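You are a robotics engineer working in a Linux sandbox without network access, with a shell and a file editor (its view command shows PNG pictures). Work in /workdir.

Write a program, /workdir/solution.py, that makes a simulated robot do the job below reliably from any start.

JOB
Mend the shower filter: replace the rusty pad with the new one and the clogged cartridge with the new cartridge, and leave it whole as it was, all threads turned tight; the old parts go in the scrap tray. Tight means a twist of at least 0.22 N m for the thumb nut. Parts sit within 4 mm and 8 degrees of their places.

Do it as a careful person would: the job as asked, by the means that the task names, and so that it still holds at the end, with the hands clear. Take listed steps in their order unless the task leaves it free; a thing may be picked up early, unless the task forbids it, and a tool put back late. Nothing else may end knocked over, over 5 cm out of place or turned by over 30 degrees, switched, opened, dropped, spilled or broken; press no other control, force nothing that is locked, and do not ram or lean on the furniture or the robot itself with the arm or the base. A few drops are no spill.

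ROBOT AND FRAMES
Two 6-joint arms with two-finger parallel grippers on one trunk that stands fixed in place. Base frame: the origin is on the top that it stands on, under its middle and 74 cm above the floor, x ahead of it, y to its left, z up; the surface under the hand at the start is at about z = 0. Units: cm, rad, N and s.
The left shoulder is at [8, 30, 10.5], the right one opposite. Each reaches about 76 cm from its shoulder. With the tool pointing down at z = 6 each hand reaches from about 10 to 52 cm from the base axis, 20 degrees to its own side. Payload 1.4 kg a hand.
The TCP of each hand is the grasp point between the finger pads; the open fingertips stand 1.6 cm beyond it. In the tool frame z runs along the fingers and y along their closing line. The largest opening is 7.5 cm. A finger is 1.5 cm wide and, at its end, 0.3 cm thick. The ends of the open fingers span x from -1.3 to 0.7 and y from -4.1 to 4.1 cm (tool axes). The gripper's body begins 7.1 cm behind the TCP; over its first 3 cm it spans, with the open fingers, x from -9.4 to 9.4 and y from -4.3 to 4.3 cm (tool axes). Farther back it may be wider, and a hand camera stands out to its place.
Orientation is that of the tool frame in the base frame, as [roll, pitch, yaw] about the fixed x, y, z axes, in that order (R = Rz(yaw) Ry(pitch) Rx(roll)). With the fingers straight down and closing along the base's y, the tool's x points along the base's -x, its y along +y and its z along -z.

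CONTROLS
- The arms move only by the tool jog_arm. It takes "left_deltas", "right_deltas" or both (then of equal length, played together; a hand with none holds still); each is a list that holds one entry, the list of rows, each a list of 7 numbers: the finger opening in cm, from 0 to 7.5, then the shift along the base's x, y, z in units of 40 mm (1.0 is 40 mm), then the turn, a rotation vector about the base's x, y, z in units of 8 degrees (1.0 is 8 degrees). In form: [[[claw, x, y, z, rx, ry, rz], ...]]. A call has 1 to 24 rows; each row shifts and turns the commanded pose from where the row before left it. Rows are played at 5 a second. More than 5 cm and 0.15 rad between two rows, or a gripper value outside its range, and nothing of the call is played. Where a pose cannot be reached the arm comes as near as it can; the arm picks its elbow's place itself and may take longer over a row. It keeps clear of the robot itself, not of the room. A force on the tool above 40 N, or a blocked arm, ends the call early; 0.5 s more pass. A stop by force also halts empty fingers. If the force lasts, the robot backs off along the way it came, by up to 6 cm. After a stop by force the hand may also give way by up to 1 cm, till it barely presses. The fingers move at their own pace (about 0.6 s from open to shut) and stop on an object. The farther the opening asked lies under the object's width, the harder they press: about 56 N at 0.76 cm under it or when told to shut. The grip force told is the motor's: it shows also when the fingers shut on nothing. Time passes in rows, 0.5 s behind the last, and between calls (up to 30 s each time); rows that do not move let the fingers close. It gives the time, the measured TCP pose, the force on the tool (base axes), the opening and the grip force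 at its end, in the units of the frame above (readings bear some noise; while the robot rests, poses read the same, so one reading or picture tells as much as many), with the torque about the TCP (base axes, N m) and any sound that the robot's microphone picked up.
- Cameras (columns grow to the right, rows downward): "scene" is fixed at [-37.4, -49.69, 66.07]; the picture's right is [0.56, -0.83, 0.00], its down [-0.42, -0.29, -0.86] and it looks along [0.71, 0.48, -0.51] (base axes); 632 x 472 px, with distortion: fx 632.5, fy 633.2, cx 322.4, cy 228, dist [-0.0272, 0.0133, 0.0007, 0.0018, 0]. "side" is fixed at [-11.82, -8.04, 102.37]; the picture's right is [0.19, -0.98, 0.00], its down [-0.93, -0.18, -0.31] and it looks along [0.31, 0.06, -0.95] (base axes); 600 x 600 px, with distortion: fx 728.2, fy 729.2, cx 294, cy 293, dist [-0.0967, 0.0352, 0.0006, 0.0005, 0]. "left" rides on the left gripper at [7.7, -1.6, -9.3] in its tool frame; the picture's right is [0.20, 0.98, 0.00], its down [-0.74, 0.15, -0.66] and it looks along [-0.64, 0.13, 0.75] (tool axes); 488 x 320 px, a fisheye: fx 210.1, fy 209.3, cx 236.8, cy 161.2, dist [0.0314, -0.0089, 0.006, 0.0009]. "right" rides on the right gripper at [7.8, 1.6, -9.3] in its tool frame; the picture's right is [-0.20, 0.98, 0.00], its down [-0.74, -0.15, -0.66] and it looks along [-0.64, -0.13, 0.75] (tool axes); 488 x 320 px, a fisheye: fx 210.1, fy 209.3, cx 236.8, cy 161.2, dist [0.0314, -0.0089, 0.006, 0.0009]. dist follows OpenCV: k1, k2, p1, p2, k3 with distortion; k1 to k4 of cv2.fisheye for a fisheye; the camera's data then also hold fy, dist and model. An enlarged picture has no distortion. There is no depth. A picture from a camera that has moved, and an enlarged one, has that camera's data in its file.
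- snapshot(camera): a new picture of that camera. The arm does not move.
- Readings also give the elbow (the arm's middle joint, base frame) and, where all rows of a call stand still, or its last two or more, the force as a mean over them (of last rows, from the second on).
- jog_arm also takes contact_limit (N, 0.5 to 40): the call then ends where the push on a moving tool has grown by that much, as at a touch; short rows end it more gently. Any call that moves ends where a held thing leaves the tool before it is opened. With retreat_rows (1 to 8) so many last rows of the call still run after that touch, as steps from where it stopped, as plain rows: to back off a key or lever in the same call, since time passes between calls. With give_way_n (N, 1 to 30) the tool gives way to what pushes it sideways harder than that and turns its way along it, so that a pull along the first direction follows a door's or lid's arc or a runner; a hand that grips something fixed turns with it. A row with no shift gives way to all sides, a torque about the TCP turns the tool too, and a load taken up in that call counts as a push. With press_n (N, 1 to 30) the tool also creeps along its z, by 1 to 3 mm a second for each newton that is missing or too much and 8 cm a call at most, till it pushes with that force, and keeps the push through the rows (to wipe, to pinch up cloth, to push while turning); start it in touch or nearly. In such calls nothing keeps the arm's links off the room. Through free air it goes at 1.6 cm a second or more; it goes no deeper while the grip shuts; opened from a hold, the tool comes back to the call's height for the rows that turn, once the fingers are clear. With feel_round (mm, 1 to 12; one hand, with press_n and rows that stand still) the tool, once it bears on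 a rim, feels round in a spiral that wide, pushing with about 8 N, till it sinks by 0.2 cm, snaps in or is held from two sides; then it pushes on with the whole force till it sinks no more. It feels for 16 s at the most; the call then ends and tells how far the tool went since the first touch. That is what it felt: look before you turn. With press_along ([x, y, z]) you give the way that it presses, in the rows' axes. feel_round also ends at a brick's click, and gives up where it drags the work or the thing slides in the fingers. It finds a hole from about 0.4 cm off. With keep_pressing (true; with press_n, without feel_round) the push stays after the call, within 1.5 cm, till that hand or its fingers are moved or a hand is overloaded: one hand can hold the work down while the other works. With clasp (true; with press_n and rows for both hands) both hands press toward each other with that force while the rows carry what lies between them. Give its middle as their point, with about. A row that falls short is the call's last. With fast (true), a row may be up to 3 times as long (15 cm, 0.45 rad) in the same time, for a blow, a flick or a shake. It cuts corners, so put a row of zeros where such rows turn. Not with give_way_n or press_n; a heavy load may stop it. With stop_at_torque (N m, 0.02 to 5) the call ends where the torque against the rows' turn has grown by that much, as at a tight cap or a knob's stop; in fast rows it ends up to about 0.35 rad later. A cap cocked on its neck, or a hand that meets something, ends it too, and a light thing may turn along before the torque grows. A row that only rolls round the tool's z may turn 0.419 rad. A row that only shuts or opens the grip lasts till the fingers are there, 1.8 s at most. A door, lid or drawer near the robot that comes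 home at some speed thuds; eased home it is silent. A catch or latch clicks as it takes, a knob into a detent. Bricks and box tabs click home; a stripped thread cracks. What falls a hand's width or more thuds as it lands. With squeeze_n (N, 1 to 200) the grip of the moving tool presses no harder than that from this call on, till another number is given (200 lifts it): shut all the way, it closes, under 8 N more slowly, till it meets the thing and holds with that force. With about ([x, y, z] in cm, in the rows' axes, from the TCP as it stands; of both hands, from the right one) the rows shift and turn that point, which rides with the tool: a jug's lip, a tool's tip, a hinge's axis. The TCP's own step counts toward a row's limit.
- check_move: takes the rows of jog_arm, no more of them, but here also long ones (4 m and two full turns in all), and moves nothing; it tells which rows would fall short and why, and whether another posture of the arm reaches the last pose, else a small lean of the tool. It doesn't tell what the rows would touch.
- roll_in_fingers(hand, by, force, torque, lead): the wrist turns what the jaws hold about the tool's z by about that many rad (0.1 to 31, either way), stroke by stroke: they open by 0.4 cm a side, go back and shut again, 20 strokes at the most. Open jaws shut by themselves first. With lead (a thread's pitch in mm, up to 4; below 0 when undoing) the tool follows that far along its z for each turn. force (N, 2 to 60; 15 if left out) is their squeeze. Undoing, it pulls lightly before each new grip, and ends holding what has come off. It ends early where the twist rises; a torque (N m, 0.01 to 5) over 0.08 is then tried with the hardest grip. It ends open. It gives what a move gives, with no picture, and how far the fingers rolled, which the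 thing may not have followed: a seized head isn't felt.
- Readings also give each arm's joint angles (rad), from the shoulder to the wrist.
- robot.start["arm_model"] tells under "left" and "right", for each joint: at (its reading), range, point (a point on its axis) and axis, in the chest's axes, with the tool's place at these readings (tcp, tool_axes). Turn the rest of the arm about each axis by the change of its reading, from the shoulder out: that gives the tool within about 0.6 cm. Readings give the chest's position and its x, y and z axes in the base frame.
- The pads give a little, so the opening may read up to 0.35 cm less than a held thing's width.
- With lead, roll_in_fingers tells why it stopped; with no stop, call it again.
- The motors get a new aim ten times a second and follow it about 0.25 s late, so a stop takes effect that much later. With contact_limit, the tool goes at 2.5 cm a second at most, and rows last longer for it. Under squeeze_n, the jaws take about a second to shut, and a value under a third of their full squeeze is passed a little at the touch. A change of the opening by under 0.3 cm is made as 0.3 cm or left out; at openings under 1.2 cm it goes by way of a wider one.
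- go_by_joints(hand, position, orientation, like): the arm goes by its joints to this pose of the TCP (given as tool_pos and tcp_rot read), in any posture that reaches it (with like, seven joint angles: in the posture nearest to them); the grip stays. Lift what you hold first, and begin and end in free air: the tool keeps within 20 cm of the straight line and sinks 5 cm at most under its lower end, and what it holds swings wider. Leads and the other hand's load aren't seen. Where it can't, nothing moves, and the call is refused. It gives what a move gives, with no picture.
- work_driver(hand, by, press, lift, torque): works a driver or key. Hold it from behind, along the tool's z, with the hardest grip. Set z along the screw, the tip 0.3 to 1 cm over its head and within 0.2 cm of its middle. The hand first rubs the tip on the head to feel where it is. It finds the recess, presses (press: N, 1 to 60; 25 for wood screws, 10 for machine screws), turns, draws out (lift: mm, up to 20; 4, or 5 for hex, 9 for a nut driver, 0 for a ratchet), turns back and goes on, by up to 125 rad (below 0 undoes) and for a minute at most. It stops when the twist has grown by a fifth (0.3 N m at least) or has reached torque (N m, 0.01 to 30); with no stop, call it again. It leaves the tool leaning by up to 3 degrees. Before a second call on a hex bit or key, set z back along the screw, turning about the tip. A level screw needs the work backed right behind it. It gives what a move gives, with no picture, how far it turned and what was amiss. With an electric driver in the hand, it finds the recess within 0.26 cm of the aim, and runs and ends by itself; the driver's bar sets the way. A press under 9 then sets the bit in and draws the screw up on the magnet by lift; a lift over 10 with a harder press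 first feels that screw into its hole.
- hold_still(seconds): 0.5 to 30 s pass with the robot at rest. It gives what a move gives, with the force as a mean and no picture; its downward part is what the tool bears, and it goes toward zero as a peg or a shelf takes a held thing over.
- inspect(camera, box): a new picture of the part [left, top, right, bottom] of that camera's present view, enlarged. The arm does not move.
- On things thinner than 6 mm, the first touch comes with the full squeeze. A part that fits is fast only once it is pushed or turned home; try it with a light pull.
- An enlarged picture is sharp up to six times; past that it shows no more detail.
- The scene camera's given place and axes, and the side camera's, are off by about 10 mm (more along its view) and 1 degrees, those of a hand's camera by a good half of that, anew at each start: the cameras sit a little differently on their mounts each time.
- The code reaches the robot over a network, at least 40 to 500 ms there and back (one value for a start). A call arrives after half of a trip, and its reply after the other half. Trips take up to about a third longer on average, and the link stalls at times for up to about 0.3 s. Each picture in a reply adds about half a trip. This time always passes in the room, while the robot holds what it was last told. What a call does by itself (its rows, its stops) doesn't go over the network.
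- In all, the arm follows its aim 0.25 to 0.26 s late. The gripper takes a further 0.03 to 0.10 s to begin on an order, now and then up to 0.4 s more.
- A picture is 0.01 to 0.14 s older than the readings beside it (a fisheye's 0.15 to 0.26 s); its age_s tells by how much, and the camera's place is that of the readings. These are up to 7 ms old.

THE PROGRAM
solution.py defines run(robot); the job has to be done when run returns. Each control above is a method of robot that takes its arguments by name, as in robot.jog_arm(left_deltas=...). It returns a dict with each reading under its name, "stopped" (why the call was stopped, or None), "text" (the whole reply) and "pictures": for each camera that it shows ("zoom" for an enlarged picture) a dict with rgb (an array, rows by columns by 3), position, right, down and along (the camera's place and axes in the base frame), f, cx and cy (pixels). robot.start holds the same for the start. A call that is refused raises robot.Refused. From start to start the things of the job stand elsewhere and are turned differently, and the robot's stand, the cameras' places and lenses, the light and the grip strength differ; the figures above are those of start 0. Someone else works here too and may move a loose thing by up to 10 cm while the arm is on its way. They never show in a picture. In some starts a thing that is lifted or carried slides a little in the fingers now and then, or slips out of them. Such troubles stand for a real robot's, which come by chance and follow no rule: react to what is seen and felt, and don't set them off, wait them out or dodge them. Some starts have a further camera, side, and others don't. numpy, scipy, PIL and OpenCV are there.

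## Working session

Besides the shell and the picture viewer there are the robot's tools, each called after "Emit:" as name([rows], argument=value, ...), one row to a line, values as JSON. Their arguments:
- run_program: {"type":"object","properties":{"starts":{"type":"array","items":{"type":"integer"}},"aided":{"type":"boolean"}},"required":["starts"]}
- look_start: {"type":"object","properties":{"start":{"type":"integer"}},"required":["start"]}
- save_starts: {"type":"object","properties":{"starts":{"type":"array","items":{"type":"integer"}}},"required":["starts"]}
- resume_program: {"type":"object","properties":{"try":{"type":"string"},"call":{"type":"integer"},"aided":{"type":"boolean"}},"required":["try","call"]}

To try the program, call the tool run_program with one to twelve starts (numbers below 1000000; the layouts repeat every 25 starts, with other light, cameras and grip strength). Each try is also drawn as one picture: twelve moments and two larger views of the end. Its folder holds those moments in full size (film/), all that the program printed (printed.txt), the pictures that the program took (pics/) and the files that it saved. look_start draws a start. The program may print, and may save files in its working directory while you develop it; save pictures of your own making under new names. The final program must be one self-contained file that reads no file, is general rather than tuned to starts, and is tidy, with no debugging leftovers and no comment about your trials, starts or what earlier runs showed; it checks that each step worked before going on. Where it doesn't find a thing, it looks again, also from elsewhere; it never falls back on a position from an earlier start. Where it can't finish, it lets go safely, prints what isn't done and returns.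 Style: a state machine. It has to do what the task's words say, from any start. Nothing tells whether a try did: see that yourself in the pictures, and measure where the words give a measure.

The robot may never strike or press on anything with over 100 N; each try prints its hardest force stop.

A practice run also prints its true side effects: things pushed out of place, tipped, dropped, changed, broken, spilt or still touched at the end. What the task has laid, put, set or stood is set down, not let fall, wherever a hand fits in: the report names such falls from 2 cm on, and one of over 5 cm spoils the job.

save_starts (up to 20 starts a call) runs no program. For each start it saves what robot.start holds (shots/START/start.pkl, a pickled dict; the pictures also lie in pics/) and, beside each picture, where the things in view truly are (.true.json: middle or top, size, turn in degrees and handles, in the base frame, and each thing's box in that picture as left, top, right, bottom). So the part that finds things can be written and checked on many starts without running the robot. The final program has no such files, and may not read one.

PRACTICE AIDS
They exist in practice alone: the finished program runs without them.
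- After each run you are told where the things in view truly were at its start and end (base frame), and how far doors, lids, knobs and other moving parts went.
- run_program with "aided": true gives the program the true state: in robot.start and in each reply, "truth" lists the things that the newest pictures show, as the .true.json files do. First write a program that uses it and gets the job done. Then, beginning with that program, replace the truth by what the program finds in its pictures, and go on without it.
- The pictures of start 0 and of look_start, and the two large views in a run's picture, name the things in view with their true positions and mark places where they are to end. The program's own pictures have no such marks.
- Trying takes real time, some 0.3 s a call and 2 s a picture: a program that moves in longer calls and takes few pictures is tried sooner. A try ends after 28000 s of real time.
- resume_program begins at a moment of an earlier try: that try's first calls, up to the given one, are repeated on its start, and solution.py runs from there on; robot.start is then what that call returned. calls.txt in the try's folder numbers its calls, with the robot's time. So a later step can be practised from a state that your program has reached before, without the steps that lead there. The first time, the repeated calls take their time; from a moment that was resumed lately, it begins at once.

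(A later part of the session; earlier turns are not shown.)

```bash
cd /workdir; sed -n 1180,1740p solution.py
```

```text
    def balls(self, hold):
        """Balls in the tool's frame that fill the held part, also where it would be after sliding down."""
        radius, (rot, pos) = min(self.radius, self.height / 2), self.frame()
        levels = np.linspace(radius, self.height - radius, 3)
        centres = np.unique(np.vstack([circle(self.radius - radius, z, 8)[0] for z in levels]).round(3), axis=0)
        centres = np.vstack([centres @ rot.T + pos - sunk * UP for sunk in (0, self.slip)])
        return np.c_[centres @ hold.rot.T + hold.pos, np.full(len(centres), radius)]

    def post(self, base):
        return Post(base, self.footprint + 0.3, base[2] + self.top)

    def put(self, fit):
        self.base, self.yaw = fit.pos + self.top / 2 * (fit.rot[:, 2] - UP), heading(fit.rot[:, 0])


def lean_of(rot):
    return np.arccos(min(1.0, rot[2, 2]))


def best_fit(fits, good_enough):
    """The first of the fits that is good enough, else the best."""
    tried = []
    for fit in fits:
        tried.append(fit)
        if fit.score > good_enough:
            break
    return max(tried, key=lambda fit: fit.score)


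def zoom_on(arm, part, base, span):
    return arm.zoom(base + part.top / 2 * UP, 1.15 * part.size + span)


def fit_level(view, part, base, span):
    """The fit of a part that rests level within span of base; one that makes no sense scores nothing."""
    rot, spread = about_z(part.yaw), [0.015, 0.015, 0.25 if part.lying else 0.001, span, span, 0.3]
    start = slide(view, part.edges, rot, base, span, frame=np.eye(3))
    reaches = in_pixels(view, start, *[0.7] * part.lying, 0.3, 0.16, 0.09)
    starts = start + np.outer([0, 0.4, -0.4], unit(at_height(view.eye - start, 0)))
    fit = best_fit((fit_edges(view, part.edges, rot, pos, spread, reaches, (rot, base)) for pos in starts), 0.8)
    fit.score *= fit.count > 35 and lean_of(fit.rot) < deg(6) and abs(fit.pos[2] - base[2]) < 1.2
    return fit


def fit_propped(view, part, base, span, lean):
    """The fit of a part that leans on something; only a very good one scores."""
    rot, sight = about_z(part.yaw) @ turn([0, lean, 0]), unit(view.eye - base)
    rise = max(0.0, 0.3 + part.size * abs(lean) - base[2])
    start = slide(view, part.edges, rot, base + part.top / 2 * (UP - rot[:, 2]) + rise * sight, span)
    reaches = in_pixels(view, start, 0.7, 0.4, 0.25, 0.16, 0.09)
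    fit = fit_edges(view, part.edges, rot, start, [0.2, 0.2, 0.25 if part.lying else 0.001, 1.2, 1.2, 1.2], reaches)
    fit.score *= fit.score > 0.8 and fit.count > 50 and lean_of(fit.rot) < deg(35) and -0.5 < fit.pos[2] < 3.5
    return fit


def fit_part(view, part, base, span):
    level = fit_level(view, part, base, span)
    leans = (0, 0.3, -0.3) if level.score < SURE_FIT and part.base is not None else ()
    return best_fit([level, *(fit_propped(view, part, base, span, lean) for lean in leans)], 1.0)


def look_at(arm, part, base, span, expected=False):
    """The fit of a part that rests within span of base, or None. Where it is expected, a weaker fit will do."""
    view = zoom_on(arm, part, base, span)
    fit = fit_part(view, part, base, span)
    if fit.score > GOOD_FIT:
        return fit
    fit = fit_level(view, part, base, 0.6)
    return fit if expected and fit.score > FAIR_FIT and length(fit.pos - base) < 0.6 else None


def look_in_fingers(arm, part, hold):
    """How the part now sits in the fingers, or None if the picture does not tell."""
    pos, rot = arm.pose()
    frame, base = rot @ hold.rot, pos + rot @ hold.pos
    view = arm.zoom(base + (part.top - part.slip) / 2 * frame[:, 2], 1.2 * part.size + 0.8 + part.slip / 2)
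    squash = np.diag([1, (arm.width + 0.1) / (2 * part.radius) if part.soft else 1, 1])
    both, pivot, wide = np.kron(np.eye(2), frame), pos + rot[:, 2], max(1.2, part.slip)

    def model(eye):
        return mapped(part.edges(eye), squash, 0.0)

    def fit_from(angle, span):
        swing, loose = turn(angle * frame[:, 1]), max(0.8, span)
        spread = both @ np.diag(np.array([0.03, 0.12 + abs(angle), 0.001, loose, 0.12, loose]) ** 2) @ both.T
        start = pivot + swing @ (base - pivot)
        if span:
            start = slide(view, model, swing @ frame, start, span, frame=frame.T[[0, 2, 1]])
        reaches = in_pixels(view, base, 0.3, 0.16, 0.09)
        fit = fit_edges(view, model, swing @ frame, start, spread, reaches, (frame, base))
        fit.score -= 0.6 * lean_of(frame.T @ fit.rot) ** 2        # a mirrored pose has the same outline
        return fit

    fit = best_fit(map(fit_from, [0, 0, 0.2, -0.2, 0.4, -0.4], [0] + [wide] * 5), 0.78)
    if fit.score < (SURE_FIT if part.held_model else GOOD_FIT):
        return None
    return Hold(rot.T @ fit.rot, rot.T @ (fit.pos - pos))


def looks_rusty(view, part):
    """Whether the side of the part that faces the camera is brown."""
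    rot, pos = part.frame()
    rot, pos = about_z(part.yaw) @ rot, part.base + about_z(part.yaw) @ pos
    wall = rim(part.radius - 0.15, 0.55 * part.height, rot.T @ (view.eye - pos), 24, True)[0][2:-2]
    red, _, blue = np.median(view.sample("any", view.project(wall @ rot.T + pos)), 0)
    return red > 1.7 * blue


def find_square(view, model, guesses, least, doubt):
    """The best fit of the tray or the leaflet to a picture, or None."""
    spread = [0.003, 0.003, 0.1, 1.5, 1.5, 0.1]
    fits = [fit_edges(view, model, about_z(yaw), pos, spread, in_pixels(view, pos, 2, 1, 0.6))
            for pos, yaw in islice(guesses, GUESSES)]
    fits = [fit for fit in fits if fit.score > least and fit.score * fit.count > 18 and fit.doubt() < doubt]
    return max(fits, key=lambda fit: fit.score * fit.count, default=None)


def table_pose(fit):
    return at_height(fit.pos, heading(fit.rot[:, 0]))


class Bench:
    """What is known of the things on the table, and the looks that find it out."""

    def __init__(self, robot):
        self.arms = [Arm(robot, side, self.obstacles) for side in ("left", "right")]
        self.site = self.tray = self.leaflet = None       # each (x, y, yaw)
        self.site_spread, self.leaflet_fits = [4.0, 4.0, 0.15], []
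        rigid = dict(rod_tilts=(-25, -35), tilts=(-25, -35, -10, 8, 26))
        pad = dict(rod_tilts=(20, 26, 31), tilts=(-25, 20, 26, -10, -35, 5, 31), soft=True)
        self.parts = [
            Part("thumb nut", nut_model, 1.8, 1.8, 15.1, 0.9, 45, **rigid, sided=True),
            Part("sealing ring", ring_model, 1.3, 0.9, 14.2, 0.34, 18, **rigid),
            Part("filter bell", bell_model, 2.9, 10.2, 4.0, 5.5, 25, (-30, -38), (-30, -38, -15, 5, 26), sided=True,
                 held_model=held_bell_model, tipped_model=tipped_bell_model, gates=(13.2, HANGING)),
            Part("spreader disc", disc_model, 2.25, 1.2, 12.0, 0.38, 20, **rigid),
            Part("clogged cartridge", cartridge_model, 2.2, 6.0, 6.0, 3.8, 18, **rigid, rusty=True,
                 rough_model=clogged_cartridge_model),
            Part("rusty pad", pad_model, 2.15, 2.0, 4.0, 0.45, 5, **pad, rusty=True),
            Part("new pad", new_pad_model, 2.15, 2.0, 4.0, 0.45, 3, **pad, rusty=False, place="unknown",
                 tipped_model=pad_model),
            Part("new cartridge", cartridge_model, 2.2, 6.0, 6.0, 3.8, 18, **rigid, rusty=False, place="unknown")]

    # ---- what stands where

    def on_rod(self, z):
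        return at_height(self.site, z)

    def stack(self):
        return sorted((part for part in self.parts if part.place == "rod"), key=lambda part: part.level)

    def filter_body(self):
        if self.site is None:
            return []
        plate, ports = (box((-x, -y, 0), (x, y, z), self.site[2], self.on_rod(0)) for x, y, z in FILTER_BOXES)
        return [plate, ports, Post(self.site, 3.8, 4.1), Post(self.site, 0.5, TIP),
                *[Post(self.site, part.radius, TIP + 0.5 if part.hangs else part.level) for part in self.stack()]]

    def tray_body(self, hollow=False):
        if self.tray is None:
            return []
        low, middle = (7.0 if hollow else -7.5, -7.5, 0), at_height(self.tray, 0)
        return [box(low, (7.5, 7.5, 3), self.tray[2] + side * np.pi / 2, middle) for side in range(4 if hollow else 1)]

    def furniture(self):
        leaflet = [] if self.leaflet is None else [leaflet_block(self.leaflet[2], at_height(self.leaflet, 0))]
        shifts = [at_height(arm.calibration.foot_shift(), 0) for arm in self.arms]
        feet = [arm.foot + shift for arm, shift in zip(self.arms, shifts)]
        plates = [box((-5, -11, 0), (5, 11, 6.5), 0.0, foot) for foot in feet]
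        return [Post(np.mean(shifts, 0), 5.5, 80), *[Post(foot, 5, 12) for foot in feet], *plates, *leaflet]

    def loose(self, but=None):
        return [part.post(part.base) for part in self.parts if part.place in ("table", "tray") and part.name != but]

    def obstacles(self, arm):
        return [Block([(UP, 0 * UP)], np.eye(3), 0 * UP), *self.furniture(), *self.filter_body(), *self.tray_body(),
                *self.loose(), *[other.body(other.q) for other in self.arms if other is not arm]]

    def resting_arms(self, but):
        return [arm.body(arm.posture(arm.mirrored(REST))) for arm in self.arms if arm is not but]

    def go(self, arm, stance):
        arm.travel_to(arm.mirrored(stance))

    def make_way(self, arm):
        for other in self.arms:
            if other is not arm:
                self.go(other, REST)

    # ---- calibration

    def recalibrate(self):
        site = np.zeros(3) if self.site is None else self.site
        site = calibrate([arm.calibration for arm in self.arms], site, self.site_spread)
        if self.site is not None:
            self.site = site

    def fix_site(self):
        """From here on the filter is the landmark that everything else is measured from."""
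        self.site_spread = [0.01, 0.01, 0.001]
        for part in self.parts:
            if part.place == "rod":
                part.base = self.on_rod(part.seat)

    def sight_fingers(self, arm):
        pos, rot = arm.pose()
        view, model = View(arm.zoom(pos + rot[:, 2], 5).lens, *arm.calibration.mount()), finger_model(OPEN)
        start = slide(view, model, np.eye(3), np.zeros(3), 1.6, 0.8)
        fit = fit_edges(view, model, np.eye(3), start, [0.01] * 3 + [0.7] * 3)
        if fit.score > 0.6:
            arm.calibration.add(None, None, view, fit, of_fingers=True)
            self.recalibrate()
        return fit.score > 0.6

    def sight_filter(self, arm, site=None):
        """Adds a sighting of the whole filter; the fewer the arm has, the farther it searches."""
        known = min(2, arm.calibration.count())
        site = self.site if site is None else site
        view, foot = arm.zoom(at_height(site, 8), (15, 12, 11)[known]), at_height(site, 0)
        starts = [turn(k * deg(4) * axis) for axis in np.eye(3) for k in (-1, 1)] if known < 2 else []
        if self.site is None:
            starts += list(about_z(deg(np.arange(12, 180, 12))))
        best = None
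        for start in [np.eye(3), *starts]:
            rot = start @ about_z(site[2])
            pos = slide(view, whole_filter_model, rot, foot, (8, 3, 1.5)[known], (4, 1.5, 0)[known])
            fit = fit_edges(view, whole_filter_model, rot, pos, [0.08] * 3 + [2] * 3, (14, 8, 4, 3))
            if best is None or fit.score > best.score:
                best = fit
            if best.score > 0.85:
                break
        if best.score < SURE_FIT or not min(best.shares) > 0.5:
            return False
        if self.site is None:
            self.site = at_height(best.pos + 8 * best.rot[:, 2], heading(best.rot[:, 0]))
        arm.calibration.add(arm.q, arm.slack, view, best)
        self.recalibrate()
        return True

    def find_filter(self):
        for stance in LOOKOUTS:
            for arm in self.arms:
                self.go(arm, stance)
                guesses = scan(arm.snapshot(), crown_model, TABLE_MIDDLE, (20, 30), 0.6)
                if any(self.sight_filter(arm, base) for base, _ in islice(guesses, GUESSES)):
                    return
                self.go(arm, LOOKOUTS[0])
        raise Trouble("the filter is nowhere to be seen")

    def sight_all_round(self, arm, count, careful=False):
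        """Adds sightings from postures that are as unlike each other as can be."""
        seen = 0
        for attempt in range(2 * count):
            stances = arm.viewpoints(self.on_rod(8), 9, (20, 55 if careful else 42), careful)
            if seen == count or not len(stances):
                break
            postures = arm.reach(stances)[0]
            novelty = length((postures[:, None] - arm.visited) * [2.5, 1, 1, 1, 1, 0.5]).min(1)
            if arm.calibration.count() == 0:
                novelty = np.minimum(novelty, 0.3 * attempt) - np.abs(stances[:, 3])
            arm.travel_to(stances[np.argmax(novelty - 0.12 * length(postures - arm.q))])
            arm.visited.append(arm.q)
            seen += self.sight_filter(arm)
        if arm.calibration.count() < 3:
            raise Trouble(f"the {arm.side} camera does not make out the filter")

    # ---- finding things

    def find_leaflet(self, view):
        """Takes the pose on which enough of its edges agree, in this picture and those before."""
        yaws = deg(np.arange(-32, 33, 4))
        guesses = scan(view, leaflet_model, LEAFLET_MIDDLE, LEAFLET_SPAN, 1.2, yaws, 0.2, from_eye=False)
        fit = find_square(view, leaflet_model, guesses, 0.66, 0.5)
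        if fit is not None:
            self.leaflet_fits.append(fit)
            poses = np.array([table_pose(each) for each in self.leaflet_fits])
            weights = np.array([each.score ** 3 * each.count for each in self.leaflet_fits])
            weights = weights * (length((poses[:, None] - poses) * [1, 1, 25]) < 4)
            weights = weights[weights.sum(1).argmax()]
            if weights.sum() > 32:
                self.leaflet = np.average(poses, 0, weights)

    def find_tray(self, view, centre=TABLE_MIDDLE, span=TABLE_SPAN, doubt=0.5):
        guesses = scan(view, tray_model, centre, span, 1.2, deg(np.arange(-45, 45, 9)), 0.3)
        fit = find_square(view, tray_model, guesses, 0.78, doubt)
        if fit is not None:
            self.tray = table_pose(fit)
        return fit is not None

    def search_tray(self):
        centre = at_height(self.tray, 0)
        if not self.look_round(centre, 12, lambda arm: self.find_tray(arm.snapshot(), centre, 13)):
            self.tray = None
            raise Trouble("the scrap tray is not where it was")

    def tray_shift(self, arm):
        """Sees the tray anew and tells how far it lies from where it was; what it holds has gone with it."""
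        before, contents = self.tray, [part for part in self.parts if part.place == "tray"]
        if not self.find_tray(arm.snapshot(), before, 13):
            self.search_tray()
        shift, swing = at_height(self.tray - before, 0), about_z(wrap(4 * (self.tray[2] - before[2])) / 4)
        for part in contents if length(shift) > 1.5 else ():
            part.base = at_height(self.tray, 0) + swing @ (part.base - at_height(before, 0))
        return shift

    def find_part(self, arm, view, part, centre=TABLE_MIDDLE, span=TABLE_SPAN):
        """Looks in a picture for the part; one that was in hand before may have fallen over."""
        ways = [(0, 0.45, [0.0])] + [(90, 0.6, deg(np.arange(-90, 90, 15)))] * (part.base is not None)
        for pitch, grain, yaws in ways:
            rough = replace(part, pitch=pitch, model=part.rough_model or part.model)
            guesses = scan(view, lambda eye: rough.edges(eye, 18), centre, span, grain, yaws, 0.42)
            for base, yaw in islice((each for each in guesses if self.in_sight(rough, each[0], view.eye)), GUESSES):
                seen = self.identify(arm, replace(part, pitch=pitch, yaw=yaw), base)
                if seen is not None:
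                    part.base, part.pitch, part.yaw = seen.base, seen.pitch, seen.yaw
                    part.place = "tray" if self.in_tray(seen.base) else "table"
                    return True
        return False

    def in_sight(self, part, base, eye):
        """Whether nothing else is known to stand on base, or to hide the part there from the eye."""
        sight = np.linspace(base + part.top / 2 * UP, eye, 60)
        return all(thing.distance(base + UP) > 0 and thing.distance(sight).min() > -0.6
                   for thing in [*self.furniture(), *self.filter_body(), *self.loose(part.name)])

    def identify(self, arm, guess, base):
        """The part as a close look shows it, if that leaves no doubt what it is and which way round."""
        view = zoom_on(arm, guess, base, 1.2)
        ways = [guess.tipped(angle) for angle in ((0, 180) if guess.sided else (0,))]
        fits = [fit_part(view, way, base, 1.2) for way in ways]
        shares = [fit.score and np.nanmean(fit.shares) - lean_of(fit.rot) / 2 for fit in fits]
        seen, fit = ways[np.argmax(shares)], fits[np.argmax(shares)]
        seen.put(fit)
        least, lead = (SURE_FIT, 0.1) if guess.held_model else (GOOD_FIT + 0.1 * bool(seen.pitch), 0.18)
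        if fit.score < least or guess.sided and np.ptp(shares) < lead:
            return None
        return seen if guess.rusty is None or guess.rusty == looks_rusty(view, seen) else None

    def find_on_rod(self, arm, part):
        """Looks whether the part sits in its place; the nut may be anywhere on its thread."""
        travel = NUT_TRAVEL if part.model is nut_model else 0.0
        fit = look_at(arm, part, self.on_rod(part.seat + travel / 2), 0.5)
        if fit is None or length(fit.pos[:2] - self.site[:2]) > 0.7 or fit.pos[2] > part.seat + travel + 0.6:
            return False
        part.base, part.place = self.on_rod(np.clip(fit.pos[2], part.seat, part.seat + travel)), "rod"
        return True

    def find_hanging(self, arm, part):
        """Looks whether the part is the bell and hangs on the rod's end, which has missed its hole."""
        if part.model is not bell_model:
            return False
        base = self.on_rod(HANGING)
        view = zoom_on(arm, part, base, 1.0)
        reaches = in_pixels(view, base, 0.7, 0.4, 0.25, 0.16, 0.09)
        fit = fit_edges(view, hanging_bell_model, np.eye(3), base, [0.1, 0.1, 0.001, 0.4, 0.4, 0.15], reaches)
        if fit.score < SURE_FIT or fit.count < 40:
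            return False
        part.base, part.place = base, "rod"
        return True

    def in_tray(self, point):
        return any(thing.distance(at_height(point, 1)) < 0 for thing in self.tray_body())

    def missing(self):
        names = [name for name, pose in (("leaflet", self.leaflet), ("scrap tray", self.tray)) if pose is None]
        return names + [part.name for part in self.parts if part.place == "unknown"]

    def look_round(self, centre, radius, finds):
        """Looks at a place from one viewpoint after another, until finds(arm) is true; tells whether it is."""
        for arm in sorted(self.arms, key=lambda each: length(each.foot - centre)):
            self.make_way(arm)
            stances, used = arm.viewpoints(centre, radius, (20, 42)), []
            for _ in range(3 if len(stances) else 0):
                pos, rot = arm.pose_at(stances)
                eyes = pos + apply(rot, arm.calibration.mount()[0])
                novelty = cdist(eyes, eyes[used]).min(1) if used else 0
                way = length((stances - arm.stance(*arm.pose())) * STANCE_SCALE)
                used.append(np.argmax(novelty - 0.2 * way - 0.6 * length(eyes[:, :2] - centre[:2])))
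                arm.travel_to(stances[used[-1]])
                if finds(arm):
                    return True
        return False

    def search_near(self, part):
        last = at_height(part.base, 0)
        return self.look_round(last, 9, lambda arm: self.find_part(arm, arm.snapshot(), part, last, 24))

    def search_rod(self, part):
        """Looks for the part on the rod, if its seat is free."""
        part.pitch = 0
        return all(other.level < part.level for other in self.stack()) and self.look_round(
            self.on_rod(part.seat + part.height / 2), part.size + 2,
            lambda arm: self.find_hanging(arm, part) or self.find_on_rod(arm, part))

    def search(self, part):
        """Looks for a lost part on the rod and round the place where it last was, the likelier first."""
        if length(part.base[:2] - self.site[:2]) < 3.5:
            return self.search_rod(part) or self.search_near(part)
        return self.search_near(part) or self.search_rod(part)

    def survey(self):
        """Looks over the table from one lookout after another, until nothing is missing."""
        if not self.missing():
            return
        for lookouts in (LOOKOUTS[:3], LOOKOUTS[3:]):
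            for arm in self.arms[::-1]:
                self.make_way(arm)
                for stance in lookouts:
                    self.go(arm, stance)
                    view = arm.snapshot()
                    self.find_leaflet(view)
                    if self.tray is None:
                        self.find_tray(view, doubt=2.0)
                    for part in self.parts:
                        if part.place == "unknown":
                            self.find_part(arm, view, part)
                    if not self.missing():
                        return
        raise Trouble("not to be seen: " + ", ".join(self.missing()))


# ---------------------------------------------------------------- which hand takes a part, how, and where to

FALLEN_TILTS = (-47, -44, -40, -30, -20, -5, 10, 20, 29, 33, 36)      # at which a fallen part may be taken
ROLL = 4.0                                                            # how far the hand goes to roll one free


@dataclass
class Move:
    part: Part
    arm: Arm
    grasp: Hold             # as planned
    hold: Hold              # as last seen
    goal: str
    target: np.ndarray
    yaw: float = 0.0
    landing: tuple = None   # the pitch and hold with which a fallen part is set down
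    wary: bool = False      # whether the hold is in doubt


@dataclass
class Stroke:
    ease: float
    low: float
    high: float
    entry: float            # the yaw at which the hand comes down on the nut and leaves it

    @property
    def span(self):
        return self.high - self.low


def clears_table(arm, part, hold):
    """Whether fingers, gripper and camera stay off what the part rests on."""
    balls = arm.hand(part.opening, NO_LOAD)
    heights = (balls[:, :3] - hold.pos) @ hold.rot[:, 2] - balls[:, 3]
    return (heights > np.where(balls[:, 2] < -3, 0.5, 0.1)).all()


def levellings(move):
    """The hold as seen and then ever less turned from the grasp, for a part that the hand cannot quite bring level
    and that has to settle; only those that keep the hand off the table, and the last."""
    half = move.part.top / 2
    middle, swing = move.hold.pos + half * move.hold.rot[:, 2], turn_of(move.hold.rot @ move.grasp.rot.T)
    for share in (1, 0.75, 0.5, 0.25, 0):
        rot = turn(share * swing) @ move.grasp.rot
        hold = Hold(rot, middle - half * rot[:, 2])
        if share * length(swing) < deg(4) or clears_table(move.arm, move.part, hold):
            yield hold


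def landings(arm, part, grasp, tilt):
    """The ways in which a fallen part that was taken at this tilt can be set down: a quarter turn on, or so nearly
    that it settles, and else as it lay. Each is the part as it then rests, the hold on it, and a cost."""
    middle = grasp.pos + part.top / 2 * grasp.rot[:, 2]
    for quarters in (-1, 1, 0) if part.pitch else (0,):
        landed = part.tipped(90 * quarters)
        for short in range(0, 15 if landed.top > 2.5 else 25, 2):
            rot = landed.hold(tilt + quarters * (90 - short)).rot
            hold = Hold(rot, middle - landed.top / 2 * rot[:, 2])
            if not (quarters and landed.pitch == 180) and clears_table(arm, landed, hold):
                yield landed, hold, 0.2 * short if quarters else 8 + 0.05 * abs(tilt + 20)
                break


class Planner:
    def __init__(self, bench):
        self.bench, self.kept_free = bench, {}

    def ease(self, arm, part, hold, bases, place, rise=None, yaws=YAWS):
        """How well the hand gets at the part on each base from each yaw; minus infinity where it cannot."""
        bench = self.bench
        things = [*bench.furniture(), *bench.loose(part.name), *bench.tray_body(hollow=place == "tray")]
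        things += bench.resting_arms(arm) + ([] if place == "rod" else bench.filter_body())
        heights = np.multiply.outer([0, rise or part.hover(place)], UP)[:, None, None]
        stances = arm.stance(*hold.tool(arm, bases[:, None] + heights, yaws))
        gaps, margins = arm.clearance(stances, things, arm.hand(part.opening, NO_LOAD))
        gap, margin, strain = gaps.min(0), margins.min(0), 0.15 * np.maximum(stances[0, ..., 1] - 44, 0)
        ease = np.interp(gap, [0.2, 0.7, 3.5], [-4, 0.7, 3.5]) + np.interp(margin, [0, 0.04, 0.2], [-3, 0.4, 2])
        ease -= 0.3 * np.abs(yaws) + strain
        for stance in arm.shunned:
            away = (stances[0] - stance) * STANCE_SCALE * [1, 1, 0, 1, 1, 1]
            ease -= 3 * (length(away) < 6) + 1.5 * (length(away[..., :2]) < 6)
        return np.where((gap > 0.2) & (margin > 0), ease, -np.inf)

    def best_yaw(self, arm, part, hold, base, place, yaws=YAWS):
        if place == "rod" and part.model is nut_model:
            return self.stroke(arm, part, hold).entry
        ease = self.ease(arm, part, hold, base[None], place, yaws=yaws)[0]
        if np.isinf(ease.max()):
            raise Trouble(f"the {arm.side} hand cannot get there with the {part.name}")
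        return yaws[ease.argmax()]

    def stroke(self, arm, nut, hold):
        """The best range of yaws, up to a third of a turn, through which the hand can turn the nut."""
        seat = self.bench.on_rod(nut.seat)[None]
        ease, entry = (self.ease(arm, nut, hold, seat, "rod", rise)[0] for rise in (1.3, None))
        ranges = [slice(i, i + steps + 1) for steps in range(3, 9) for i in range(len(YAWS) - steps)]
        worth = [min(ease[each].min(), entry[each].max()) + 0.6 * (len(YAWS[each]) - 9) for each in ranges]
        best = ranges[np.argmax(worth)]
        return Stroke(max(worth), YAWS[best][0], YAWS[best][-1], YAWS[best][entry[best].argmax()])

    def spots(self, part, place):
        """Where the part may be put in this place, and what each spot is worth."""
        bench = self.bench
        if place == "rod":
            return bench.on_rod(part.seat)[None], np.zeros(1)
        if place == "tray":
            offsets = np.mgrid[-3.2:3.3:1.6, -3.2:3.3:1.6, 0:1].reshape(3, -1).T
            spots = offsets @ about_z(bench.tray[2]).T + at_height(bench.tray, TRAY_FLOOR)
            room = [np.full(len(spots), 9.0)] + [thing.distance(spots) for thing in bench.loose(part.name)]
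            free = np.min(room, 0) > part.footprint + 1
            first = not any(other.place == "tray" for other in bench.parts)
            return spots[free], length(offsets[free]) * (0.5 if first else -0.15)
        spots = np.mgrid[8:45:3.5, -42:43:3.5, 0:1].reshape(3, -1).T
        fixed = [*bench.furniture(), *bench.filter_body(), *bench.tray_body()]
        loose = bench.loose(part.name) + [post for other, post in self.kept_free.items()
                                          if other.name != part.name and other.place == "rod"]
        room = [thing.distance(spots + UP) - part.top / 2 for thing in fixed]
        room += [thing.distance(spots + UP) - max(part.top, thing.top) / 2 for thing in loose]
        room = np.min(room, 0) - part.footprint
        worth = 0.6 * np.minimum(room, 9.0 if part.pitch else 5.5) - 0.06 * length(spots - bench.on_rod(0))
        return spots[room > 1], worth[room > 1]

    def rate(self, part, bases, place, wanted, least=-np.inf):
        """The ease for each arm and tilt, as far as wanted, at each base; one under least does not count."""
        table = np.full((2, len(part.tilts), len(bases)), -np.inf)
        for a, t in np.argwhere(wanted):
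            arm, tilt = self.bench.arms[a], part.tilts[t]
            near = length(bases - arm.foot) < 60
            if place == "rod" and tilt not in part.rod_tilts or not near.any():
                continue
            if place == "rod" and part.model is nut_model:
                table[a, t] = self.stroke(arm, part, part.hold(tilt)).ease
            else:
                table[a, t, near] = self.ease(arm, part, part.hold(tilt), bases[near], place).max(1)
        return np.where(table < least, -np.inf, table) - 0.3 * np.arange(len(part.tilts))[:, None]

    def move(self, part, goal):
        """The move that takes the part to its goal or, where one grip cannot, to a spot where it is taken anew."""
        return self.move_with_ease(part, goal, -1.0) or self.move_with_ease(part, goal, -np.inf)
```

```bash
cd /workdir; sed -n 1740,2050p solution.py
```

```text
        return self.move_with_ease(part, goal, -1.0) or self.move_with_ease(part, goal, -np.inf)

    def move_with_ease(self, part, goal, least):
        everything = np.ones((2, len(part.tilts)), bool)
        source = self.rate(part, part.base[None], part.place, everything, least)
        spots, worth = self.spots(part, goal)
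        target = self.rate(part, spots, goal, np.isfinite(source[..., 0]) if goal == "table" else everything)
        options = source + target + worth
        if np.isinf(options.max(initial=-np.inf)) and goal != "table" and np.isfinite(source.max()):
            target, goal = (target + worth).max(-1, keepdims=True, initial=-np.inf), "table"
            spots, worth = self.spots(part, goal)
            stage = self.rate(part, spots, goal, np.isfinite(np.maximum(source, target))[..., 0], least + 1)
            options = source + stage + (stage + target).max((0, 1)) + worth
        if np.isinf(options.max(initial=-np.inf)):
            return None
        a, t, spot = np.unravel_index(options.argmax(), options.shape)
        return Move(part, self.bench.arms[a], part.hold(part.tilts[t]), part.hold(part.tilts[t]), goal, spots[spot])

    def stand_up(self, part):
        """The move that brings a fallen part a quarter turn nearer to standing. Where the hand cannot take it so,
        the move lays it down in the open, with its underside pointing away from the arm."""
        grips = [part.grip] + [grip for grip in (0.6 * part.grip, 1.35 * part.grip) if grip + 2 < part.height]
        ways, options = [replace(way, grip=grip) for way in part.ways() for grip in grips], []
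        for arm, way, tilt, lean in product(self.bench.arms, ways, FALLEN_TILTS, (0, -17, 17)):
            grasp = way.hold(tilt, lean)
            ease = self.ease(arm, way, grasp, way.base[None], way.place, yaws=way.yaws(arm)).max()
            ease -= 0.08 * abs(lean) + 0.7 * abs(way.grip - part.grip)
            if np.isfinite(ease) and (way.lying or not lean) and clears_table(arm, way, grasp):
                options += [(ease - cost, arm, way, grasp, landed, hold)
                            for landed, hold, cost in landings(arm, way, grasp, tilt)]
        for _, arm, way, grasp, landed, hold in sorted(options, key=lambda option: -option[0]):
            spots, worth = self.spots(landed, "table")
            pointing = -3 * np.sin(deg(landed.pitch)) * np.cos(YAWS + arm.random.normal(0, 0.7))
            worth = worth[:, None] + self.ease(arm, landed, hold, spots, "table") + pointing
            if np.isfinite(worth.max(initial=-np.inf)):
                spot, yaw = np.unravel_index((worth + arm.random.random(worth.shape)).argmax(), worth.shape)
                part.pitch, part.yaw = way.pitch, way.yaw
                return Move(part, arm, grasp, grasp, "table", spots[spot], YAWS[yaw], (landed.pitch, hold))
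        return None

    def roll(self, part):
        """The move in which one finger of the open hand rolls a lying part away from what it lies against."""
        bench, options = self.bench, []
        things = [*bench.furniture(), *bench.filter_body(), *bench.tray_body(hollow=True), *bench.loose(part.name)]
        for arm, way, tilt, side, level in product(bench.arms, part.ways()[:2], (-35, -20, 0, 20), (-1, 1), (0.6, 0.8)):
            way = replace(way, grip=way.height / 2 - PAD_MIDDLE)
            grasp, across = way.hold(tilt), side * about_z(way.yaw)[:, 1]
            hold = Hold(grasp.rot, grasp.pos - grasp.rot @ [0, side * 0.5, level * way.top - way.tips()[2]])
            bases = way.base + np.outer([0, 0.5, 1], ROLL * across)
            ease = self.ease(arm, way, hold, bases, way.place, yaws=way.yaws(arm)).min()
            room = np.min([thing.distance(bases + 0.5 * UP) for thing in things], 0)
            if np.isfinite(ease) and room[1] > room[0]:
                move = Move(part, arm, hold, hold, "table", bases[2])
                options.append((ease + min(room[2], 6) - 5 * level, way, move))
        if not options:
            return None
        _, way, move = max(options, key=lambda option: option[0])
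        part.pitch, part.yaw = way.pitch, way.yaw
        return move

    def redirect(self, move, goal):
        """Gives a move whose part is in the hand the best spot that the hand gets to as it holds it now."""
        spots, worth = self.spots(move.part, goal)
        for hold in levellings(move):
            options = worth[:, None] + self.ease(move.arm, move.part, hold, spots, goal)
            if np.isfinite(options.max(initial=-np.inf)):
                spot, yaw = np.unravel_index(options.argmax(), options.shape)
                move.hold, move.goal, move.target, move.yaw = hold, goal, spots[spot], YAWS[yaw]
                return
        raise Trouble(f"there is no room for the {move.part.name} on the {goal}")

    def level(self, move):
        """Gives a move whose part is over its target the hold with which the hand can set it down there."""
        for hold in levellings(move):
            if np.isfinite(self.ease(move.arm, move.part, hold, move.target[None], move.goal, yaws=np.r_[move.yaw])):
                move.hold = hold
                return
        raise Trouble(f"the hand cannot set the {move.part.name} down here")

    def keep_room_for(self, part):
        move = self.move(part, "table")
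        self.kept_free = {part: part.post(move.target)} if move else {}

    def working_stances(self, arm):
        """Stances over the whole filter that are like those in which the hand will work at the rod."""
        stances = []
        for part in self.bench.parts[0], self.bench.parts[5]:
            hold = part.hold(max(part.rod_tilts))
            ease = self.ease(arm, part, hold, part.base[None], "rod")[0]
            sides = [YAWS < -0.5, YAWS > 0.5] + ([] if part.soft else [np.abs(YAWS) < 0.3])
            yaws = [YAWS[side][ease[side].argmax()] for side in sides if np.isfinite(ease[side].max())]
            stances += [arm.stance(*hold.tool(arm, self.bench.on_rod(TIP + 3), yaw)) for yaw in yaws]
        obstacles = self.bench.obstacles(arm)
        return [stance for stance in stances if np.greater(arm.clearance(stance, obstacles), (1, 0.01)).all()]

    def beside_rod(self, move):
        """Poses near the rod's end in which the held part shows against a clear background, the best first."""
        arm, over = move.arm, self.bench.on_rod(TIP + OVER_TIP)
        pos, rot = move.hold.tool(arm, over, move.yaw)
        sides = apply(about_z(deg([0, 180, 90, 270])), unit(at_height(rot[:, 1], 0)))
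        places = pos + (move.part.radius + 2.6) * sides
        gap, margin = arm.clearance(arm.stance(places, np.array([rot] * 4)), self.bench.obstacles(arm))
        ease = np.minimum(gap, 2) + 20 * np.minimum(margin, 0.1) - [0, 0, 0.8, 0.8]
        return [(places[i], rot) for i in np.argsort(-ease) if gap[i] > 0.3 and margin[i] > 0.02] + [(pos, rot)]


# ---------------------------------------------------------------- the job

TIGHT = 0.45                # N m beyond the joints' friction, with a good margin over what is asked
TIGHT_ENOUGH = 0.33         # where the fingers slip on the nut before that
MOST_SETBACKS, MOST_STEPS = 25, 500
AIMS = np.vstack([np.zeros(3), np.zeros(3), circle(0.2, 0, 5)[0], circle(0.38, 0, 8)[0]])


class Job:
    """The state machine. Each state is a method that does one step, checks it and returns the next state."""

    def __init__(self, robot):
        self.robot, self.bench = robot, Bench(robot)
        self.planner = Planner(self.bench)
        self.nut, ring, self.bell, disc, old_cartridge, old_pad, new_pad, new_cartridge = self.bench.parts
        self.scrap = [old_cartridge, old_pad]
        self.wanted = [new_pad, new_cartridge, disc, self.bell, ring, self.nut]
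        self.stage, self.move, self.tight, self.setbacks, self.steps = self.calibrate, None, False, [], 0

    def attempt(self, state):
        """Runs a state. Where the same setback comes again, the hand shuns that stance from then on."""
        try:
            return state()
        except (Trouble, self.robot.Refused, ValueError) as trouble:
            print(f"{state.__name__}: {trouble}")
            if self.move is not None and str(trouble) in self.setbacks:
                self.move.arm.shunned.append(self.move.arm.stance(*self.move.arm.pose()))
            self.setbacks.append(str(trouble))
            return self.recover

    def step(self, state):
        self.steps += 1
        return self.give_up() if len(self.setbacks) > MOST_SETBACKS or self.steps > MOST_STEPS else self.attempt(state)

    # ---- getting to know the bench

    def calibrate(self):
        bench = self.bench
        for arm in bench.arms:
            for stance in (REST, *LOOKOUTS[:3]):
                bench.go(arm, stance)
                if bench.sight_fingers(arm):
                    break
            else:
                raise Trouble(f"the {arm.side} camera does not make out its fingers")
        bench.find_filter()
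        for arm in bench.arms:
            bench.make_way(arm)
            bench.sight_all_round(arm, 3, careful=True)
        bench.fix_site()
        self.stage = self.survey
        return self.survey

    def survey(self):
        self.bench.survey()
        self.stage = self.refine
        return self.refine

    def refine(self):
        """Calibrates the arms in the postures in which they will work at the rod."""
        bench = self.bench
        bench.survey()
        for arm in bench.arms:
            bench.make_way(arm)
            bench.sight_all_round(arm, 4)
            for stance in self.planner.working_stances(arm):
                arm.travel_to(stance)
                bench.sight_filter(arm)
        bench.search_tray()
        self.planner.keep_room_for(self.bell)
        self.stage = self.choose
        return self.choose

    # ---- what comes next

    def next_step(self):
        """The part that is to be moved next and its goal, as they follow from where the parts are."""
        stack = self.bench.stack()
        for part in self.bench.parts:
            if part in self.scrap and part.place == "table":
                return part, "tray"
            if part not in self.scrap and (part.pitch or part.hangs or part.place == "tray"):
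                return part, "table"
        if stack != self.wanted[:len(stack)]:
            return stack[-1], "tray" if stack[-1] in self.scrap else "table"
        if len(stack) < len(self.wanted):
            return self.wanted[len(stack)], "rod"
        return (None, None) if self.tight else (self.nut, "table")

    def choose(self):
        self.move = None
        if self.bench.missing():
            return self.find
        part, goal = self.next_step()
        if part is None:
            return self.check_scrap
        if not part.pitch:
            self.move = self.planner.move(part, goal)
        if self.move is None and part.place != "rod":
            self.move = self.planner.stand_up(part)
        if self.move is not None:
            return self.take
        self.move = self.planner.roll(part) if part.lying else None
        if self.move is not None:
            return self.roll
        part.place = "rod" if part.place == "rod" else "unknown"
        raise Trouble(f"neither hand gets the {part.name} to the {goal}")

    def find(self):
        for part in self.bench.parts:
            if part.place == "unknown" and part.base is not None:
                self.bench.search(part)
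        self.bench.survey()
        return self.choose

    def review(self):
        """Sees all loose parts anew, since whatever went wrong may have moved them."""
        self.move, loose = None, [part for part in self.bench.parts if part.place == "table"]
        self.find()
        for part in loose:
            self.bench.search_near(part)
        return self.choose

    # ---- taking a part

    def approach(self):
        """Brings the open hand down round the part."""
        part, arm, hover = self.move.part, self.move.arm, self.move.part.hover(self.move.part.place)
        yaw = self.planner.best_yaw(arm, part, self.move.hold, part.base, part.place, part.yaws(arm))
        part.yaw = arm.bearing(part.base) + yaw
        self.bench.make_way(arm)
        arm.grip(part.opening)
        arm.travel(*self.over_part(hover))
        if part.place == "rod":
            arm.settle(*self.over_part(hover), 0.25, 2)
        elif not self.aim(hover, 2.5):
            part.place = "unknown"
            raise Trouble(f"the {part.name} does not show where it was")
        arm.lower(*self.over_part(0.25))

    def roll(self):
        part, arm, way = self.move.part, self.move.arm, self.move.target - self.move.part.base
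        self.approach()
        arm.settle(*self.over_part(0), 0.14, 2)
        arm.shift(way, step=0.3, rest=4)
        arm.shift(-0.7 * unit(way), step=0.3)
        self.release("unknown")
        return self.review

    def take(self):
        part = self.move.part
        self.approach()
        if part.place != "rod":
            self.aim(0.25, 0.7)
        elif part is self.nut:
            return self.unscrew
        self.close(self.over_part(0), part.squeeze)
        return self.lift

    def over_part(self, rise):
        """The tool's pose so far above its grip on the part."""
        part, arm = self.move.part, self.move.arm
        return self.move.hold.tool(arm, part.base + rise * UP, part.yaw - arm.bearing(part.base))

    def aim(self, rise, span):
        """Sees the part anew and brings the hand over it; tells whether it showed within span of its place."""
        part, arm = self.move.part, self.move.arm
        fit = look_at(arm, part, part.base, span, expected=True)
        if fit is None or length(fit.pos - part.base) > span + 0.2:
            return False
        part.put(fit)
        arm.line(*self.over_part(rise), rest=0)
        return True

    def close(self, pose, squeeze):
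        """Shuts the fingers on the part at this pose of the tool."""
        part, arm = self.move.part, self.move.arm
        arm.settle(*pose, 0.14, 3)
        arm.grip(0, squeeze)
        if not -(1.3 if part.soft else 0.45) < arm.width - 2 * part.radius < 0.3:
            part.place = "unknown"
            raise Trouble(f"the fingers shut to {arm.width:.1f} cm, and not on the {part.name}")

    def bear(self, hold):
        self.move.hold, arm = hold, self.move.arm
        arm.load, arm.load_width = self.move.part.balls(hold), arm.width

    def lift(self):
        move, part, arm = self.move, self.move.part, self.move.arm
        pos, rot = arm.pose()
        unscrewed = part is self.nut and part.place == "rod"
        self.bear(move.hold if unscrewed else Hold(move.hold.rot, rot.T @ (part.base - pos) * [1, 0, 1]))
        clear = part.base[2] + max(part.hover(part.place), 7 if move.landing else 0)
        may_catch, part.place = part.place == "rod" and part.slip > OVER_TIP, "hand"
        self.raise_to(clear, pos, rot)
        if may_catch and self.measure():
            self.raise_to(clear, pos, rot)
        if move.landing:
            part.pitch, move.grasp = move.landing
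            self.bear(move.grasp)
        return self.thread if move.goal == "rod" else self.set_down

    def raise_to(self, height, pos, rot):
        """Takes the hand straight up from this pose, a stretch at a time, till the part's base is at the height."""
        arm = self.move.arm
```

```bash
cd /workdir; sed -n 2050,2340p solution.py; python3 -m pyflakes solution.py 2>&1 | head
```

```text
        arm = self.move.arm
        for _ in range(8):
            short = height - self.held_base()[2]
            if short < 0.3:
                return
            arm.reach_for(at_height(pos, arm.pose()[0][2] + min(4.0, short + 0.2)), rot, step=1.5)
        raise Trouble(f"the {self.move.part.name} does not come free")

    def held_base(self):
        pos, rot = self.move.arm.pose()
        return pos + rot @ self.move.hold.pos

    def tool_for(self, base):
        """The tool's pose at which the held part rests on base."""
        return self.move.hold.tool(self.move.arm, base, self.move.yaw)

    def measure(self):
        """Sees how the part sits in the fingers; tells whether the picture showed it."""
        hold = None if self.move.landing else look_in_fingers(self.move.arm, self.move.part, self.move.hold)
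        if hold is not None:
            self.bear(hold)
        return hold is not None

    def withdraw(self):
        """Takes the hand, full or empty, straight up till it is clear of the place where it worked."""
        part, base = self.move.part, self.held_base()
        at_rod = length(base - self.bench.on_rod(base[2])) < 2
        clear = part.seat + part.hover("rod") if at_rod else part.hover("tray" if self.bench.in_tray(base) else "table")
        for _ in range(3):
            if self.held_base()[2] < clear - 0.1:
                self.move.arm.rise(clear + 0.4 - self.held_base()[2], step=2.0)

    # ---- setting it down

    def set_down(self):
        move, part, arm = self.move, self.move.part, self.move.arm
        if not move.landing:
            move.yaw = self.planner.best_yaw(arm, part, move.hold, move.target, move.goal)
        self.hover_over_target()
        if move.goal == "tray":
            shift = self.bench.tray_shift(arm)
            if length(shift) > 1.2:
                self.planner.redirect(move, "tray")
                return self.set_down
            move.target = move.target + shift
            self.hover_over_target()
        above = 1.4 if self.measure() and not move.wary else 1.4 + part.slip
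        self.planner.level(move)
        arm.lower(*self.tool_for(move.target + above * UP))
        arm.settle(*self.tool_for(move.target + above * UP), 0.2, 2)
        if not arm.touch_down(above + max(1.6, part.tips()[2])):
            raise Trouble(f"the {part.name} finds nothing to stand on")
        self.release(move.goal)
        fit = None if move.landing and not part.lying else look_at(arm, part, part.base, 1.0)
        if fit is None:
            part.place = "unknown"
        else:
            part.put(fit)
        return self.choose

    def hover_over_target(self):
        move = self.move
        self.bench.make_way(move.arm)
        move.arm.travel(*self.tool_for(move.target + move.part.hover(move.goal) * UP))

    def release(self, place):
        part, arm = self.move.part, self.move.arm
        part.base, part.yaw, part.place = self.held_base(), heading(arm.pose()[1] @ self.move.hold.rot[:, 0]), place
        arm.grip(part.opening)
        self.withdraw()

    def lay_aside(self):
        """Sends the held part to the table, where it will be taken anew."""
        self.withdraw()
        if self.measure():
            self.withdraw()
        self.planner.redirect(self.move, "table")
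        self.move.wary = True
        return self.set_down

    # ---- putting it on the rod

    def thread(self):
        move, part, arm, expected = self.move, self.move.part, self.move.arm, self.move.hold
        move.yaw = self.planner.best_yaw(arm, part, move.hold, self.bench.on_rod(part.seat), "rod")
        for pose in self.planner.beside_rod(move):
            arm.travel(*pose)
            if self.measure():
                break
        else:
            raise Trouble(f"the {part.name} does not show in the fingers")
        self.check_hold()
        if length(move.hold.pos - expected.pos) > 0.9:
            return self.thread
        arm.reach_for(*self.tool_for(self.bench.on_rod(TIP + OVER_TIP)))
        for gate in part.gates:
            self.pass_gate(gate)
        return self.screw if part is self.nut else self.seat

    def check_hold(self):
        part, grasp, hold = self.move.part, self.move.grasp, self.move.hold
        slid = grasp.rot.T @ (hold.pos + part.grip * (hold.rot - grasp.rot)[:, 2] - grasp.pos)
        if lean_of(grasp.rot.T @ hold.rot) > deg(12) or abs(slid[0]) > 1.0 or slid[2] > part.grip + 0.8:
            raise Trouble(f"the {part.name} has slid too far in the fingers")

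    def pass_gate(self, gate):
        """Gets the part's base past a height at which it may catch, aiming ever farther round the rod's axis."""
        part, arm = self.move.part, self.move.arm
        for aim in AIMS:
            for rise in (0.9, 0.65, 0.4):
                arm.reach_for(*self.tool_for(self.bench.on_rod(gate + rise) + aim), step=1.5, rest=2)
            for _ in range(3):
                miss = at_height(self.bench.on_rod(0) + aim - self.held_base(), 0)
                if length(miss) > 0.07:
                    arm.shift(miss, rest=2)
            arm.rise(gate - 1.0 - self.held_base()[2], step=0.4, rest=2)
            if part is not self.bell:
                self.measure()
            if self.on_thread() if part is self.nut else self.held_base()[2] < gate - 0.5:
                return
            arm.rise(1.8)
            if part is not self.bell:
                self.measure()
                self.check_hold()
        raise Trouble(f"the {part.name} does not go on the rod")

    def on_thread(self):
        """Tries the nut from side to side; once it has sunk over the rod's end it does not follow."""
        arm, places, sunk = self.move.arm, [], TIP - self.held_base()[2]
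        if sunk < -0.05:
            return False
        arm.rise(0.3, rest=0)
        side = unit(at_height(arm.pose()[1][:, 1], 0))
        for way in (0.8, -1.6, 0.8):
            arm.shift(way * side, rest=2)
            places.append(self.held_base() @ side)
        return np.ptp(places) < 0.4 + min(sunk, 0.4)

    def seat(self):
        part, arm = self.move.part, self.move.arm
        if self.held_base()[2] > part.seat + 1.2:
            arm.lower(*self.tool_for(self.bench.on_rod(part.seat + 1.0)), step=0.25 if part.soft else 1.0)
        for _ in range(3):
            arm.touch_down(self.held_base()[2] - part.seat + 0.6)
            if self.held_base()[2] < part.seat + 0.6:
                break
        if self.held_base()[2] > part.seat + min(0.7 + part.slip, 1.8):
            raise Trouble(f"the {part.name} does not reach its seat")
        self.release("rod")
        if not self.bench.find_on_rod(arm, part):
            part.place = "unknown"
        return self.choose

    # ---- the nut

    def grip_nut(self, yaw, squeeze):
        arm = self.move.arm
        arm.grip(2 * self.nut.radius + 1.2)
        arm.swing(self.nut.base, yaw, rest=0)
        self.close(self.move.hold.tool(arm, self.nut.base, yaw), squeeze)

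    def turn_nut(self, yaw, **options):
        """Turns the nut till the hand is at this yaw, and reckons how high it then stands on its thread."""
        arm, nut = self.move.arm, self.nut
        before = arm.yaw_at(nut.base)
        stopped = arm.swing(nut.base, yaw, rest=2, **options)
        height = nut.base[2] + PITCH * (arm.yaw_at(nut.base) - before) / deg(360)
        nut.base = self.bench.on_rod(np.clip(height, nut.seat, nut.seat + NUT_TRAVEL))
        return stopped

    def unscrew(self):
        """Turns the nut back stroke by stroke, pulling lightly in the later ones, until it comes along."""
        arm, nut = self.move.arm, self.nut
        stroke, self.tight = self.planner.stroke(arm, nut, self.move.hold), False
        for count in range(int(deg(9 * 360) / stroke.span)):
            self.grip_nut(stroke.low, HARDEST if count < 2 else nut.squeeze)
            before, pull = arm.pose()[0][2], 0.6 * (nut.base[2] > nut.seat + NUT_TRAVEL / 2)
            self.turn_nut(stroke.high, rise=pull)
            if pull and arm.pose()[0][2] - before > 0.35:
                arm.swing(nut.base, stroke.entry, rise=0.8)
                return self.lift
            if pull:
                arm.rise(-0.55, rest=0)
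        raise Trouble("the thumb nut does not come off")

    def screw(self):
        """Runs the nut down stroke by stroke, and tightens it wherever the twist rises."""
        arm, nut = self.move.arm, self.nut
        stroke = self.planner.stroke(arm, nut, self.move.hold)
        nut.base = self.bench.on_rod(nut.seat + NUT_TRAVEL)
        self.turn_nut(stroke.low, rise=-0.2)
        nut.place, self.move.hold = "rod", self.move.grasp
        idle, enough = [arm.torque[2]], TIGHT
        for count in range(int(deg(10 * 360) / stroke.span)):
            self.grip_nut(stroke.high, nut.squeeze)
            if count < 3:
                arm.rise(-0.15, rest=0)
            if not self.turn_nut(stroke.low, stop_at_torque=0.2) and arm.torque[2] < np.median(idle) + 0.2:
                idle.append(arm.torque[2])
                continue
            twist = self.tighten(stroke, np.median(idle))
            if twist > enough:
                print(f"The thumb nut has taken a twist of {twist:.2f} N m.")
                return self.leave_nut
            enough = TIGHT_ENOUGH if twist > 0.2 else enough
        raise Trouble("the thumb nut does not get tight")

    def tighten(self, stroke, idle):
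        """Turns on in small steps with the hardest grip; returns the highest twist that lasted through two."""
        arm, axis, twists = self.move.arm, self.nut.base, [0.0, 0.0]
        self.grip_nut(stroke.high, HARDEST)
        while arm.yaw_at(axis) > stroke.low and len(twists) < 25 and min(twists[-2:]) < TIGHT:
            self.turn_nut(arm.yaw_at(axis) - deg(3))
            twists.append(arm.torque[2] - idle)
            if len(twists) > 7 and max(twists) < 0.12:
                break
        self.turn_nut(arm.yaw_at(axis) + deg(3))
        return np.minimum(twists[1:], twists[:-1]).max()

    def leave_nut(self):
        """Lets go, and makes sure that the nut got tight on its seat and not on the way there."""
        arm, nut = self.move.arm, self.nut
        reckoned = nut.base[2]
        arm.grip(nut.opening)
        arm.swing(nut.base, self.planner.stroke(arm, nut, self.move.hold).entry)
        self.withdraw()
        if not self.bench.find_on_rod(arm, nut):
            self.bench.search(nut)
        if max(reckoned, nut.base[2]) > nut.seat + 0.45:
            raise Trouble("the thumb nut is tight before it is down")
        self.tight = True
        return self.choose

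    # ---- setbacks, and the end

    def recover(self):
        """Frees the hand, and goes on from what is then known."""
        if self.move is None:
            return self.stage
        part, arm = self.move.part, self.move.arm
        if len(arm.load):
            return self.lay_aside
        if part.place == "hand":
            part.base, part.place = self.held_base(), "unknown"
        arm.grip(part.opening)
        self.withdraw()
        return self.review

    def check_scrap(self):
        """Looks once more whether the old parts are still in the tray."""
        self.bench.search_tray()
        for part in self.scrap:
            self.bench.search_near(part)
        return self.finish if all(part.place == "tray" for part in self.scrap) else self.choose

    def finish(self):
        for arm in self.bench.arms:
            self.bench.go(arm, REST)
        print("The filter is mended.")
        return None

    def let_go(self):
        """Sinks the held part onto whatever is under it, and opens the hand."""
        self.move.arm.touch_down(self.held_base()[2] + 1.5)
        self.release("unknown")

    def give_up(self):
        """Puts down what is held, clears the hands as far as that works, and tells what is left to do."""
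        state = self.recover
        for _ in range(6):
            if state not in (self.stage, self.review):
                state = self.attempt(state)
        for arm in self.bench.arms:
            if len(arm.load):
                self.attempt(self.let_go)
            self.attempt(lambda: self.bench.go(arm, REST))
        left = [f"the {part.name} is not in the scrap tray" for part in self.scrap if part.place != "tray"]
        left += [f"the {part.name} is not on the rod" for part in self.wanted if part.place != "rod"]
        print("Not done: " + "; ".join(left + ["the thumb nut is not tightened"] * (not self.tight)) + ".")
        return None


def run(robot):
    job = Job(robot)
    state = job.calibrate
    while state is not None:
        state = job.step(state)
python3.13: No module named pyflakes
```

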